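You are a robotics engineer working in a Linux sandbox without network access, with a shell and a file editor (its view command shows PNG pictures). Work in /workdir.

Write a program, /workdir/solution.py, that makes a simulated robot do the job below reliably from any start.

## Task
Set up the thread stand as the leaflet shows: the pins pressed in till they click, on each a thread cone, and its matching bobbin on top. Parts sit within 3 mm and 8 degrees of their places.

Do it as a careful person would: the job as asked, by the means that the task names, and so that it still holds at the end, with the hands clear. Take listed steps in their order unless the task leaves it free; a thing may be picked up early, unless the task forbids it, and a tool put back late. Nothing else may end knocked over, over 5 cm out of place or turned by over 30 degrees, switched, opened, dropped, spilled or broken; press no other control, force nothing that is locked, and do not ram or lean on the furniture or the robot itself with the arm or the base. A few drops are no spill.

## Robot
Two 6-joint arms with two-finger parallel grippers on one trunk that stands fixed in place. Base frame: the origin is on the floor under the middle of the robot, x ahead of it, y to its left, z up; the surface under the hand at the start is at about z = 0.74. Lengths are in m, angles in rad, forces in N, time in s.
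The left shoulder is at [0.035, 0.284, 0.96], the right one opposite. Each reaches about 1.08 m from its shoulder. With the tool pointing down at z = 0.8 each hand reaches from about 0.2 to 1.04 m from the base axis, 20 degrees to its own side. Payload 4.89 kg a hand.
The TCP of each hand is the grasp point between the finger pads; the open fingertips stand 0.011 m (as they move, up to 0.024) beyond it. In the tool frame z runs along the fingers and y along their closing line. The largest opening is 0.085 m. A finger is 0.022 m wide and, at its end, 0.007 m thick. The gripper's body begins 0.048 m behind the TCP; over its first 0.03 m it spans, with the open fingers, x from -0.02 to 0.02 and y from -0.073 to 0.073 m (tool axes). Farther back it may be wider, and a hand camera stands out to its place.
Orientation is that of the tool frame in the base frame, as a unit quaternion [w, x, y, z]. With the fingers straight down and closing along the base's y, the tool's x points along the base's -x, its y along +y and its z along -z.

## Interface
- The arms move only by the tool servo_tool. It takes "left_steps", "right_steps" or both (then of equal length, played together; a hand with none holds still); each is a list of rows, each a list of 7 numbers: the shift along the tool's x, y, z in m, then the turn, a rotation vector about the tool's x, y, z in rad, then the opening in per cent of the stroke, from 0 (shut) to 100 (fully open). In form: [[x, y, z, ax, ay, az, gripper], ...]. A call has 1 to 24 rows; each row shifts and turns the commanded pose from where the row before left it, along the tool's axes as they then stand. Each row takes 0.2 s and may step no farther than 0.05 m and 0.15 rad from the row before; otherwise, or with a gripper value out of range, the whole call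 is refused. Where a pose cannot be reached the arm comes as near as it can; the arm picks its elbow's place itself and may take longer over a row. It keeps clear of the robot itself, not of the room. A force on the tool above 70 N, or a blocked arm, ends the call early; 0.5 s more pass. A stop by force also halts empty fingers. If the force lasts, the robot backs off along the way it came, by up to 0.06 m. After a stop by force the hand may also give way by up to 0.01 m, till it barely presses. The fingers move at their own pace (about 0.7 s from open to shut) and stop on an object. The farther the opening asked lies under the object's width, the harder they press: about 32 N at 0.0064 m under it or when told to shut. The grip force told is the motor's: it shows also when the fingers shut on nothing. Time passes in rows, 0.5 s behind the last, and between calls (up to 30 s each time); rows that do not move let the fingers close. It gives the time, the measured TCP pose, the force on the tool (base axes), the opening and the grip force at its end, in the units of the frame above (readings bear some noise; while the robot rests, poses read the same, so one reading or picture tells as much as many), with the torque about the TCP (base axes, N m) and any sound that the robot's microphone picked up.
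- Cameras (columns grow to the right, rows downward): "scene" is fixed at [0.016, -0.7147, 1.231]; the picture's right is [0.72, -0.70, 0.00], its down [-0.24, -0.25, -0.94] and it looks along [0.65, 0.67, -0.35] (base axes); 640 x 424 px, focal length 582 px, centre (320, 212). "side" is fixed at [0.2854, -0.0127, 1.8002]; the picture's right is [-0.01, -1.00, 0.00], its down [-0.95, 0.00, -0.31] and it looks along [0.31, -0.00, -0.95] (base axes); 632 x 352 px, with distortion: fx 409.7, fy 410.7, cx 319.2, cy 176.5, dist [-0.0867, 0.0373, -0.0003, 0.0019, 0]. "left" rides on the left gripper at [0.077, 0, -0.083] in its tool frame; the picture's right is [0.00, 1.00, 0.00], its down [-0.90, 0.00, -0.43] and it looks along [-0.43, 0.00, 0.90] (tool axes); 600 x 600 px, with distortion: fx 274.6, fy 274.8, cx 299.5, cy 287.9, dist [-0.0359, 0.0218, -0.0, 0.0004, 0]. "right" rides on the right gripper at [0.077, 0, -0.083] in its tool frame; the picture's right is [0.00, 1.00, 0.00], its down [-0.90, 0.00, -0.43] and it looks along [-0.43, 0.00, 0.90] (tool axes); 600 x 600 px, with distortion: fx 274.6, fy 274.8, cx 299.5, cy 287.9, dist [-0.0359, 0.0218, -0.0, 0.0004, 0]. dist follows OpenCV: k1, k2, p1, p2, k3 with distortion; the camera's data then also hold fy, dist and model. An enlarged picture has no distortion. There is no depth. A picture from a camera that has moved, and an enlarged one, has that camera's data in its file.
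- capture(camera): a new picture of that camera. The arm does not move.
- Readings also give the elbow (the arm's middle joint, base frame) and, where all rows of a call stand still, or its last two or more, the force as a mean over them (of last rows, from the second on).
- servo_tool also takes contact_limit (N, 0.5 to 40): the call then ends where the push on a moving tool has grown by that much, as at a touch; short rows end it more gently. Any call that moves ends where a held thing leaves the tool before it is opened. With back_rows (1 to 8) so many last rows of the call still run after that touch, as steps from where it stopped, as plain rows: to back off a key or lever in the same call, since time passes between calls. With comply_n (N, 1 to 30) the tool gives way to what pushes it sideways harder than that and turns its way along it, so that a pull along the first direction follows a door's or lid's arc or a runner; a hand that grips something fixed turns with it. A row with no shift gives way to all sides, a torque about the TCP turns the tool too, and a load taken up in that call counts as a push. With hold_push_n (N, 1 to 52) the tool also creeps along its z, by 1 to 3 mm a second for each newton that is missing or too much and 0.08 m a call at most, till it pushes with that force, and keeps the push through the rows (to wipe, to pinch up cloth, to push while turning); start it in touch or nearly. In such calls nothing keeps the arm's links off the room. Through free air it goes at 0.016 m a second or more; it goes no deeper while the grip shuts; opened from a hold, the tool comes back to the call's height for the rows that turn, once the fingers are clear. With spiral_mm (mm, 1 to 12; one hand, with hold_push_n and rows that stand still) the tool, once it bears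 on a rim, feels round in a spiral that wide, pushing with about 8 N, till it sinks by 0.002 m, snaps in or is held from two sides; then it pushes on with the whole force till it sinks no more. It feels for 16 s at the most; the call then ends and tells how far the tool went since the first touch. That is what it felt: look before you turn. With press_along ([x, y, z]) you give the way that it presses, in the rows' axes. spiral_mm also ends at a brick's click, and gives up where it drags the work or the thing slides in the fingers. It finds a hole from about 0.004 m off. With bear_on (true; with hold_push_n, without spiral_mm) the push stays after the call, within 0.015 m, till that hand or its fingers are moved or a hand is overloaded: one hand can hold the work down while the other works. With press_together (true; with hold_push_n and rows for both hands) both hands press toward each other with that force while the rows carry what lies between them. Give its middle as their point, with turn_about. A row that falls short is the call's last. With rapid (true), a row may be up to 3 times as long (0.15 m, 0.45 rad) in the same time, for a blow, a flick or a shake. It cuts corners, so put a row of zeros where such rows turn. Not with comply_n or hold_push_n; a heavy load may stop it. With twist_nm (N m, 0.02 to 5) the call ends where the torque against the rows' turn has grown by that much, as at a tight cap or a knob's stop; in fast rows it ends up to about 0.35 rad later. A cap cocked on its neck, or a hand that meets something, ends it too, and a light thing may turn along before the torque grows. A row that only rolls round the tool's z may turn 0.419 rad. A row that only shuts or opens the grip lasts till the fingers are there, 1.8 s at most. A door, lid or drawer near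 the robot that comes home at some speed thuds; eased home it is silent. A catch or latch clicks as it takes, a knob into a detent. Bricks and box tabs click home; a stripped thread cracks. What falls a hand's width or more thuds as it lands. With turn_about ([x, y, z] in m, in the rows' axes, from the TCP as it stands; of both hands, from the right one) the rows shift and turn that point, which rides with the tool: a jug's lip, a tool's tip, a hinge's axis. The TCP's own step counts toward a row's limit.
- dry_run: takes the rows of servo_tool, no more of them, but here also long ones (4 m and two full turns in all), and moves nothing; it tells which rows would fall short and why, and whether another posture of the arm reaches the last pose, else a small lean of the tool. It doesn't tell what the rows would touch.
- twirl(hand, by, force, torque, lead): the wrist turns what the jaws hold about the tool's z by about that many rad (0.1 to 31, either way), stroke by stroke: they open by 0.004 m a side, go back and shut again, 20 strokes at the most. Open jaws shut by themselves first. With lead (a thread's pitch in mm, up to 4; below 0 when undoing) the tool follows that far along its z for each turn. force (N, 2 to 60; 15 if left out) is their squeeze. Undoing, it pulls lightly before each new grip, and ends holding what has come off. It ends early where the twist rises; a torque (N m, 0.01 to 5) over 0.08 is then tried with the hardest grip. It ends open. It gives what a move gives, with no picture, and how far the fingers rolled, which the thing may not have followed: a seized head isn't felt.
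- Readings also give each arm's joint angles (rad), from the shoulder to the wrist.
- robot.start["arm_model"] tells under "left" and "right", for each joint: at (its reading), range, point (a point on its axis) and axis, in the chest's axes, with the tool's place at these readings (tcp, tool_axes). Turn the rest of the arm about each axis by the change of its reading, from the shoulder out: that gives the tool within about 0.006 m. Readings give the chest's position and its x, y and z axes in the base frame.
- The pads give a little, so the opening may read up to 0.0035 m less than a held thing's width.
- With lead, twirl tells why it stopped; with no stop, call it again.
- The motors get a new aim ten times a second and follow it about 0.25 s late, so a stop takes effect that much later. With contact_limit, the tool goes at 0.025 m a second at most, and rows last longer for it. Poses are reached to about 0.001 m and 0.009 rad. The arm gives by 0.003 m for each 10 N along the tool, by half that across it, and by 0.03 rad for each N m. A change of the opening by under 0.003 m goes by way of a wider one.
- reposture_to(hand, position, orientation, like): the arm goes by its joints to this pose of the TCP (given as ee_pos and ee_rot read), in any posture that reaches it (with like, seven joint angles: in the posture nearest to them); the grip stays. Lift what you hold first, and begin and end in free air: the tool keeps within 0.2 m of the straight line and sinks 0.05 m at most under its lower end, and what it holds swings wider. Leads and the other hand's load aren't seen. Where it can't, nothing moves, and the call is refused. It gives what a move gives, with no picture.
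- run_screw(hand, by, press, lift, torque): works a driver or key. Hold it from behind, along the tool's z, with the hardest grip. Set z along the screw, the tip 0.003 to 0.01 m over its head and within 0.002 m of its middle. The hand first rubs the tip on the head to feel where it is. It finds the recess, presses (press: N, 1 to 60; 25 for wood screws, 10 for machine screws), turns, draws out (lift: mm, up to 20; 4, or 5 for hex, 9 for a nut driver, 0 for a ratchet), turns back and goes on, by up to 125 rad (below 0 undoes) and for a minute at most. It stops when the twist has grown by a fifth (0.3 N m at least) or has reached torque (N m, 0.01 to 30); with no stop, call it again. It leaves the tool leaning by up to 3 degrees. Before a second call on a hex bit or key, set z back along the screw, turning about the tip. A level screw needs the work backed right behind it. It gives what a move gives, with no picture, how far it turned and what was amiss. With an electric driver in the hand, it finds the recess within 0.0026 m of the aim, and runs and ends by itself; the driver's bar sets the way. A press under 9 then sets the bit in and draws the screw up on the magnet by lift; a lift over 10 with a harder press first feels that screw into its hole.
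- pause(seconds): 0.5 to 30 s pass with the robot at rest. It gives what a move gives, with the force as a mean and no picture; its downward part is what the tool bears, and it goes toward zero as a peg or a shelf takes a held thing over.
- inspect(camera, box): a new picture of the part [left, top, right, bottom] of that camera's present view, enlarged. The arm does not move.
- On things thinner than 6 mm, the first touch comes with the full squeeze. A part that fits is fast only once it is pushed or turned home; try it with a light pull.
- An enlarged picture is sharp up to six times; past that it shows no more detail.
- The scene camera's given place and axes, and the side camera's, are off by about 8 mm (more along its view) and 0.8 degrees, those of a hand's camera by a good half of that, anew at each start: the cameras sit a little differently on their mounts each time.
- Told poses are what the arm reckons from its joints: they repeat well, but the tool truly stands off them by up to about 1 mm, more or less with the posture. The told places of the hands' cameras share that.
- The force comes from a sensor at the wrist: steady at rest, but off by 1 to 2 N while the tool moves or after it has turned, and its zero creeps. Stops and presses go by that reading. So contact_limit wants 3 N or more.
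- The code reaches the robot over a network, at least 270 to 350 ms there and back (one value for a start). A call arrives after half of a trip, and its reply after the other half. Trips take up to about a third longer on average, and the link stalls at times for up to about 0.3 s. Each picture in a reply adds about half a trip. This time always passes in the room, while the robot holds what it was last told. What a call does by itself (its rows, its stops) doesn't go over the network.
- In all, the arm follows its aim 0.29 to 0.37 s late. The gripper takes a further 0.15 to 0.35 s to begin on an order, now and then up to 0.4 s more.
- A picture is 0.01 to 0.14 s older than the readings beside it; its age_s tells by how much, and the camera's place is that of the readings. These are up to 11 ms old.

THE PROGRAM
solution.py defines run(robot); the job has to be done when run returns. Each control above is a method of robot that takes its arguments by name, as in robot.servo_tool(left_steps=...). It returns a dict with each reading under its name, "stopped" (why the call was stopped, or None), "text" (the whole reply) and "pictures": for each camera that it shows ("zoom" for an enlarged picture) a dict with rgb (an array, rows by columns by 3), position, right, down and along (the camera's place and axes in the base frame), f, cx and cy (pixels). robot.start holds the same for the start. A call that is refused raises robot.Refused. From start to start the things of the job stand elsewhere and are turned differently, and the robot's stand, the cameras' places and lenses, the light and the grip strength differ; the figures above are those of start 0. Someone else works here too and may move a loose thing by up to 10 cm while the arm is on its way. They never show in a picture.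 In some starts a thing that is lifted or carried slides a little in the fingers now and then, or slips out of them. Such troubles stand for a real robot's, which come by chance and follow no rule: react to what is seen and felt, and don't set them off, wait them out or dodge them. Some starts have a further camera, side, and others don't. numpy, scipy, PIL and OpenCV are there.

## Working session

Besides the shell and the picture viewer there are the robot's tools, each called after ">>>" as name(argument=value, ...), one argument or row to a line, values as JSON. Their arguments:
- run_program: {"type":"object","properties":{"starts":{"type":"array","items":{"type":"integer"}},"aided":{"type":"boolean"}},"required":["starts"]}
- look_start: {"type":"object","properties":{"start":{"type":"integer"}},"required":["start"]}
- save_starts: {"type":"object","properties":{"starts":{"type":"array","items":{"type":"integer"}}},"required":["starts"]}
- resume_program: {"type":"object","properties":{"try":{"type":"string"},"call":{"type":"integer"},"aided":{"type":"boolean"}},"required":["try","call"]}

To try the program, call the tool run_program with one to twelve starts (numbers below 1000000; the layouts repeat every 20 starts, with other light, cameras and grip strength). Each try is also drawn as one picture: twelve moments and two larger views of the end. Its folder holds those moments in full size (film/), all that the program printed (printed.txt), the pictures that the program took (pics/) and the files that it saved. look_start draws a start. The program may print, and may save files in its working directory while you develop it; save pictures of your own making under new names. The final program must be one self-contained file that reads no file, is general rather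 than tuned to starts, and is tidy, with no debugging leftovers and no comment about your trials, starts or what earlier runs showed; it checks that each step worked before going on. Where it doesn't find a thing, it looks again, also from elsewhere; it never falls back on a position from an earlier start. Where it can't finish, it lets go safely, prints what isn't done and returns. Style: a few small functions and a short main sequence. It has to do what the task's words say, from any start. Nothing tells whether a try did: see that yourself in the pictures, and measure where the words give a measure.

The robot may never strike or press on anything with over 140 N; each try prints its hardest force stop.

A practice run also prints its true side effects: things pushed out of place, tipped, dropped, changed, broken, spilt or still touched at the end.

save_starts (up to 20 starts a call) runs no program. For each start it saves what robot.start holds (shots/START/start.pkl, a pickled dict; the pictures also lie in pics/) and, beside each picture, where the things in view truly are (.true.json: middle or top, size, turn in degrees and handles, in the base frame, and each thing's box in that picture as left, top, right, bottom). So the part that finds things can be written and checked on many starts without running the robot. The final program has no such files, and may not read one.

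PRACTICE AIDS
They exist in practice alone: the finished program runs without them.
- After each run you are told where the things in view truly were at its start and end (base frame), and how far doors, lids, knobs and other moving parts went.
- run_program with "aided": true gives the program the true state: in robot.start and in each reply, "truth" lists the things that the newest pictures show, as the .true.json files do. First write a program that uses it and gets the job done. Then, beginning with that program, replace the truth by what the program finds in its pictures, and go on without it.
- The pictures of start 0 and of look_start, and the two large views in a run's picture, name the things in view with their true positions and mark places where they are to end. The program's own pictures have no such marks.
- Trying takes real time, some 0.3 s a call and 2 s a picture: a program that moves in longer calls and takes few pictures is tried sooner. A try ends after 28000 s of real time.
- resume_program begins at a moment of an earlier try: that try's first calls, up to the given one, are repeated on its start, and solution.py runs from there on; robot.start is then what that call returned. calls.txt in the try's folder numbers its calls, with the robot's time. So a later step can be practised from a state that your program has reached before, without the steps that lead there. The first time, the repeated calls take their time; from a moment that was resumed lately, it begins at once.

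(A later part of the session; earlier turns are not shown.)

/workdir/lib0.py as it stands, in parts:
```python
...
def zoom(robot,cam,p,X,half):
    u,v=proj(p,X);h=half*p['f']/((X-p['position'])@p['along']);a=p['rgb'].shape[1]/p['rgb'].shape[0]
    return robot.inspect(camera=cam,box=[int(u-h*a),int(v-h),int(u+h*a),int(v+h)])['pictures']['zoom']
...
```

View /workdir/v/f1.png

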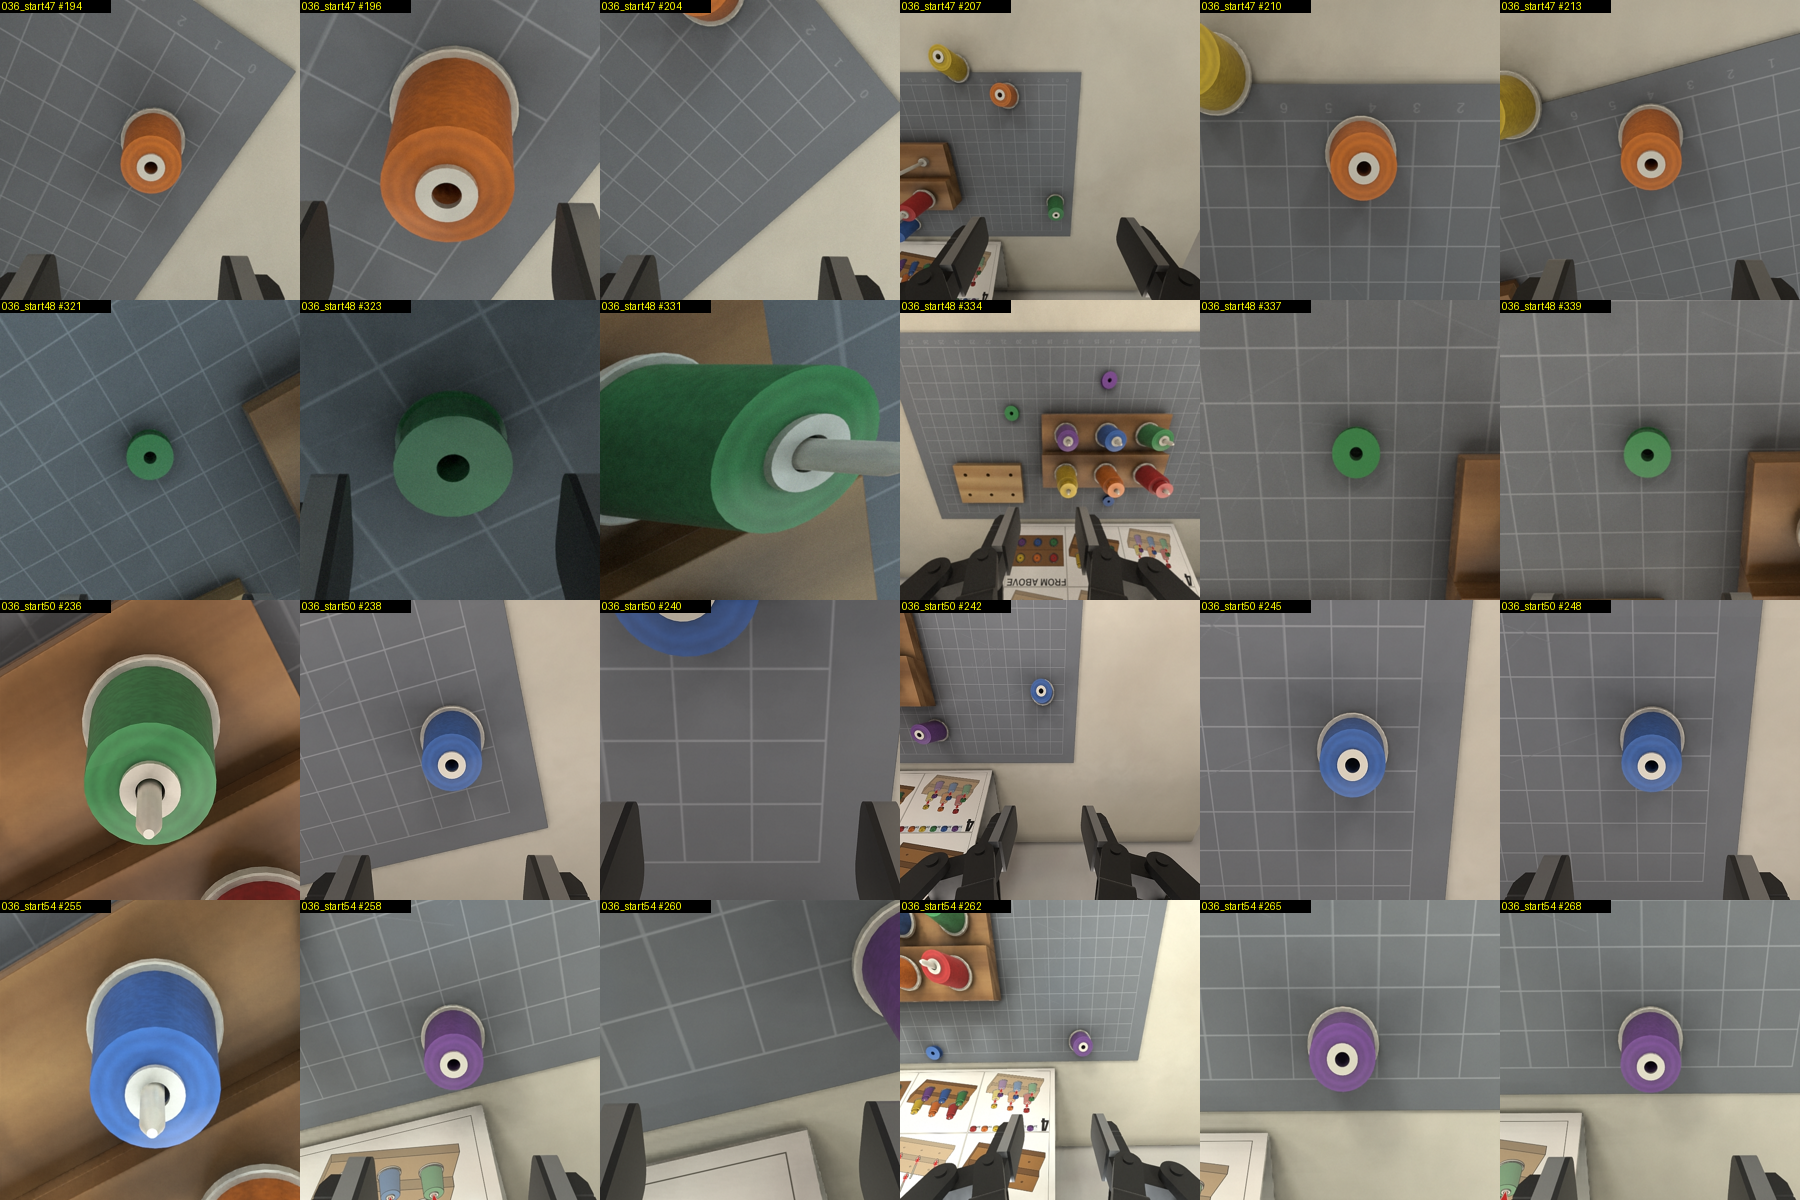

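View /workdir/v/f2.png

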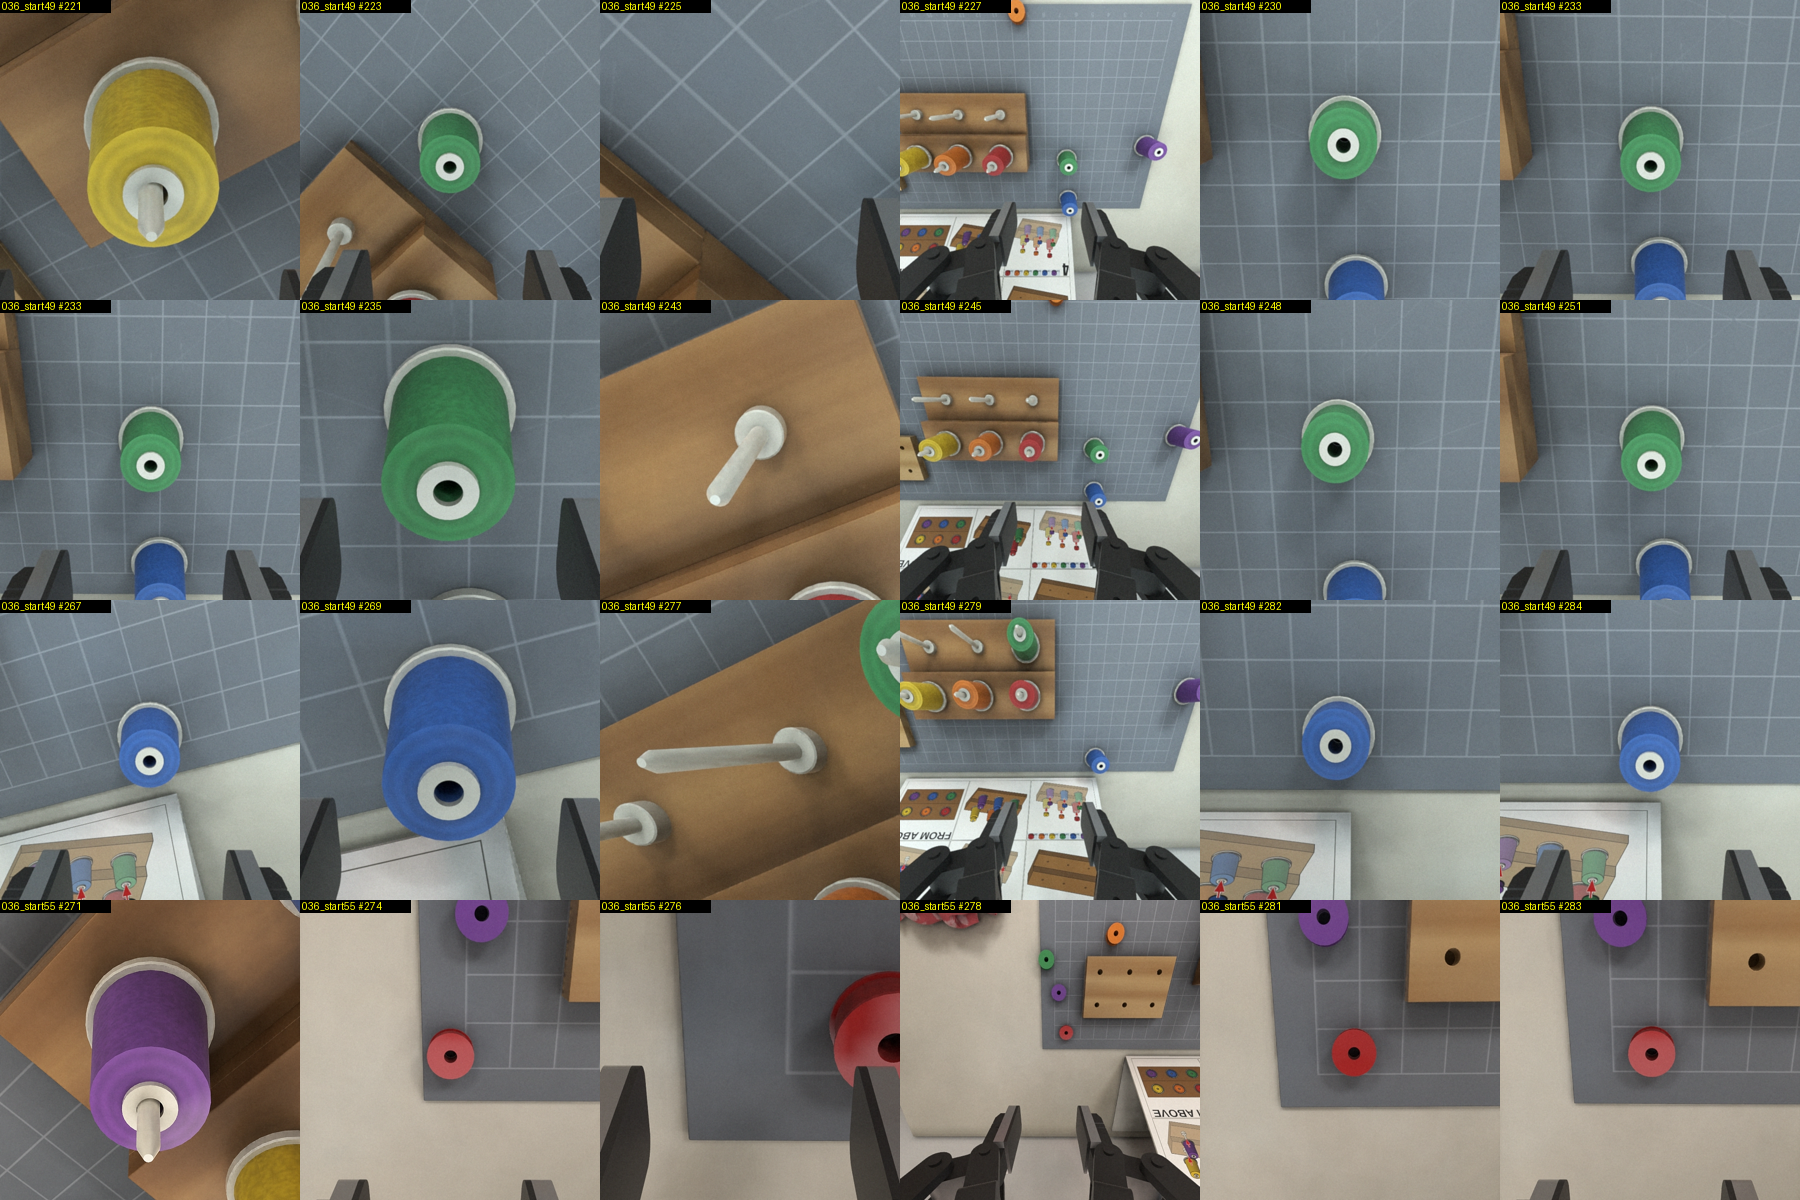

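View /workdir/runs/036_start49/film.png

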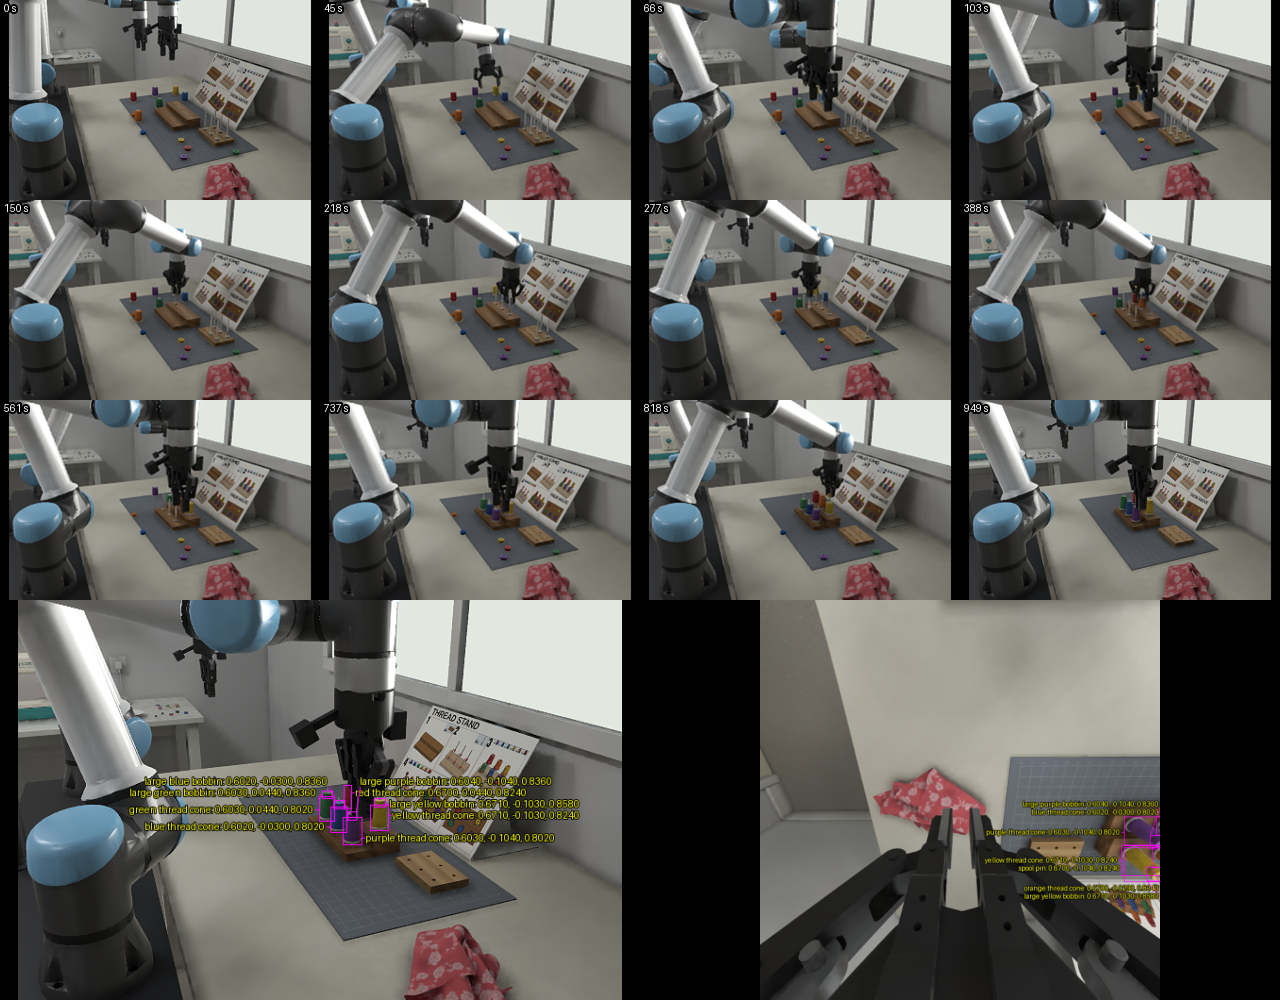

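```bash
cd /workdir && python3 - <<'E'
import glob, json
from PIL import Image, ImageDraw
def pics(run):
    fs=sorted(glob.glob(f'{run}/pics/*zoom.png'),key=lambda f:int(f.split('/')[-1].split('_')[0]))
    return fs,[int(f.split('/')[-1].split('_')[0]) for f in fs]
S=155
runs=sorted(glob.glob('runs/036_*'))
M=Image.new('RGB',(S*12,S*6))
for c,r in enumerate(runs):
    fs,ns=pics(r)
    for k,f in enumerate(fs[-6:]):
        im=Image.open(f).convert('RGB').resize((S,S));ImageDraw.Draw(im).text((2,0),r[-2:],fill='yellow');M.paste(im,(c*S,k*S))
M.save('v/f3.png')
fs,ns=pics('runs/036_start52')
print(ns)
S=150
sel=[(f,n) for f,n in zip(fs,ns) if n>55]
M=Image.new('RGB',(S*12,S*((len(sel)+11)//12)))
for i,(f,n) in enumerate(sel):
    im=Image.open(f).convert('RGB').resize((S,S));ImageDraw.Draw(im).text((2,0),str(n),fill='yellow');M.paste(im,(i%12*S,i//12*S))
M.save('v/f4.png')
E
cmp solution.py runs/036_start58/solution.py && echo same
```

```text
[4, 7, 10, 12, 15, 18, 20, 25, 29, 32, 34, 37, 39, 43, 46, 49, 51, 55, 58, 61, 67, 78, 81, 87, 97, 100, 106, 116, 118, 127, 130, 133, 138, 150, 152, 158, 167, 170, 176, 187, 189, 194, 201, 203, 205, 211, 217, 221, 223, 229, 235, 239, 241, 246, 253, 255, 257, 262, 269, 271, 273, 279, 285, 288, 290, 296, 302, 304, 306, 312, 318, 320, 322, 328, 334, 336, 338, 343, 350, 352, 354, 359, 365, 368, 370, 375, 381, 383, 385, 388, 390, 392, 394]
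same
```

View /workdir/v/f3.png

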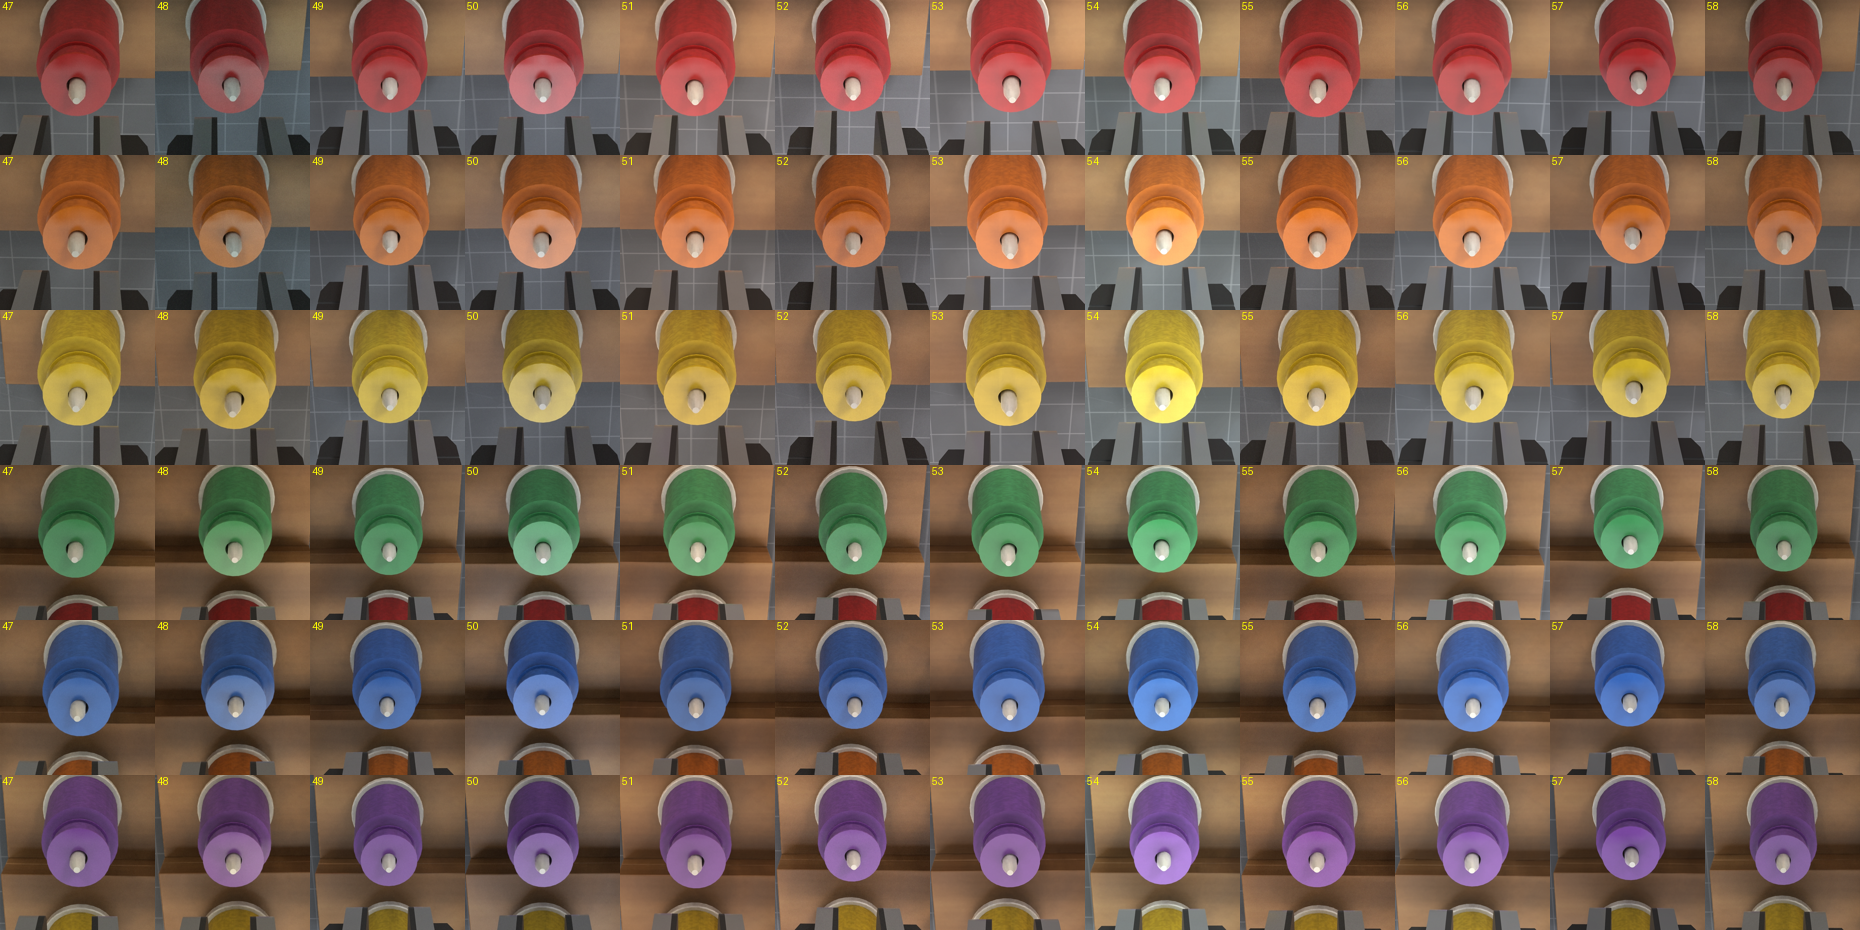

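View /workdir/v/f4.png

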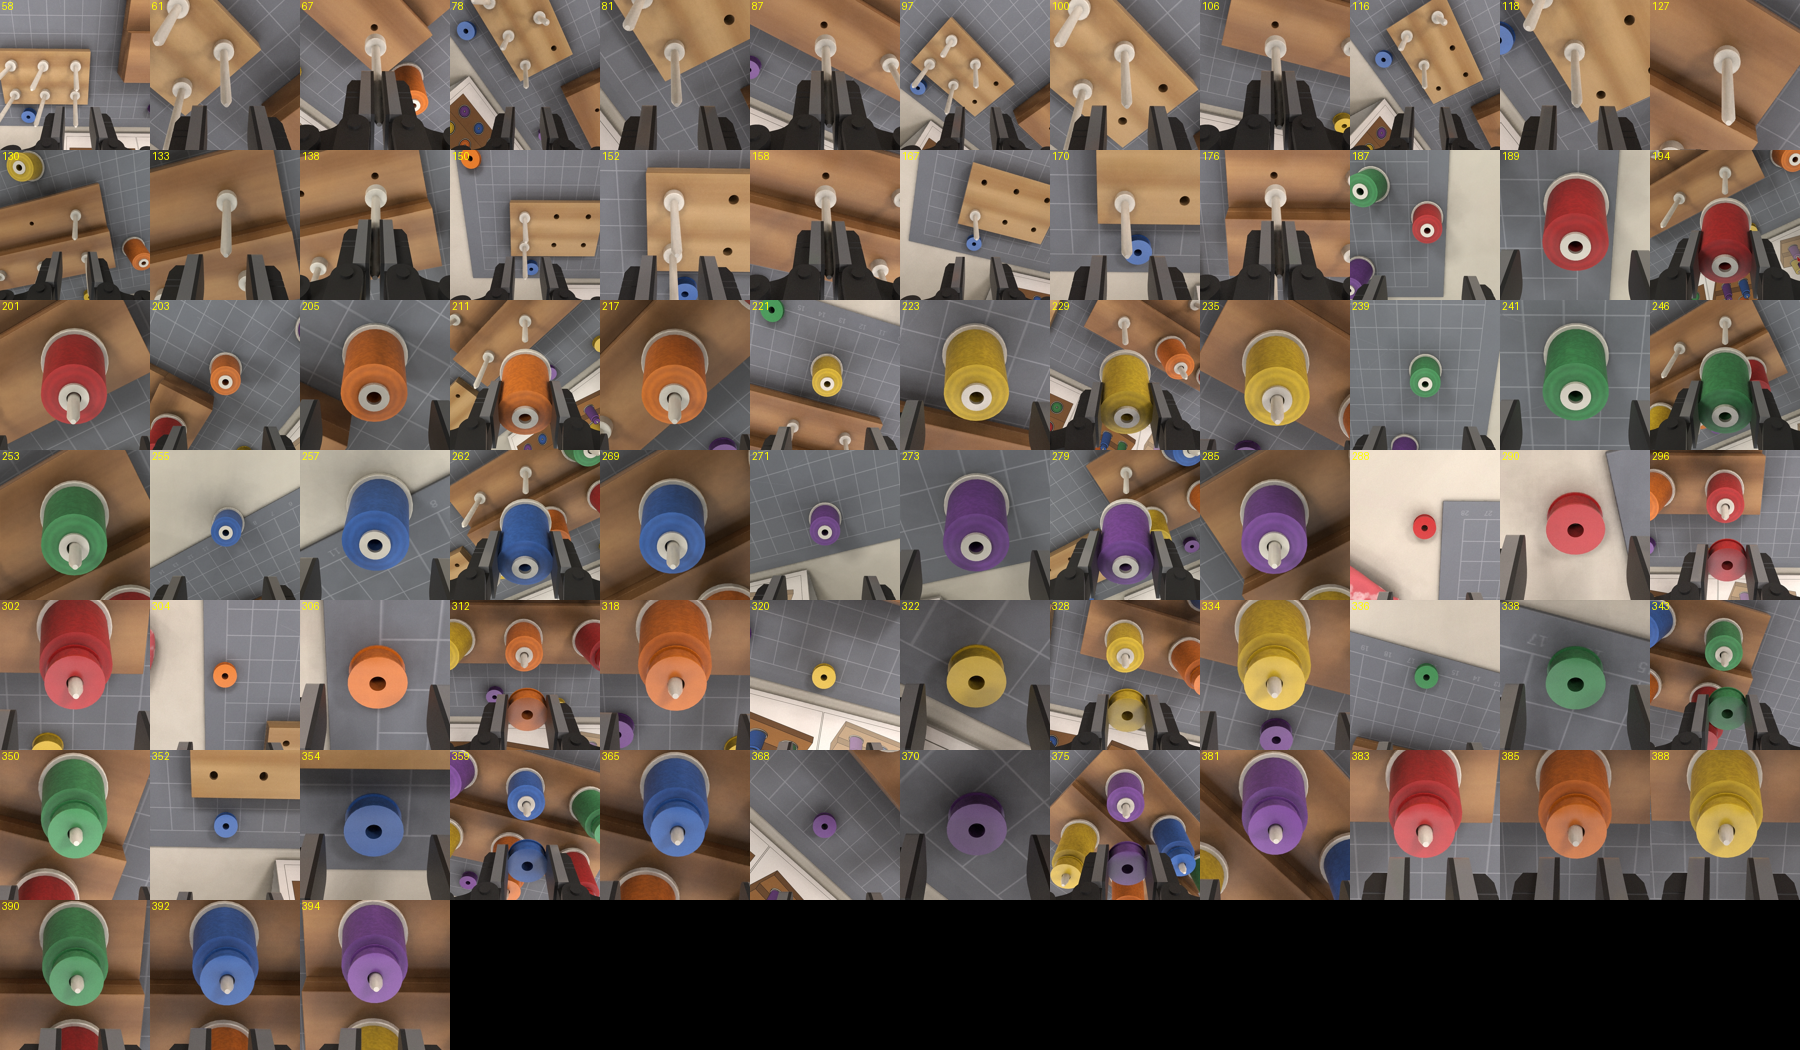

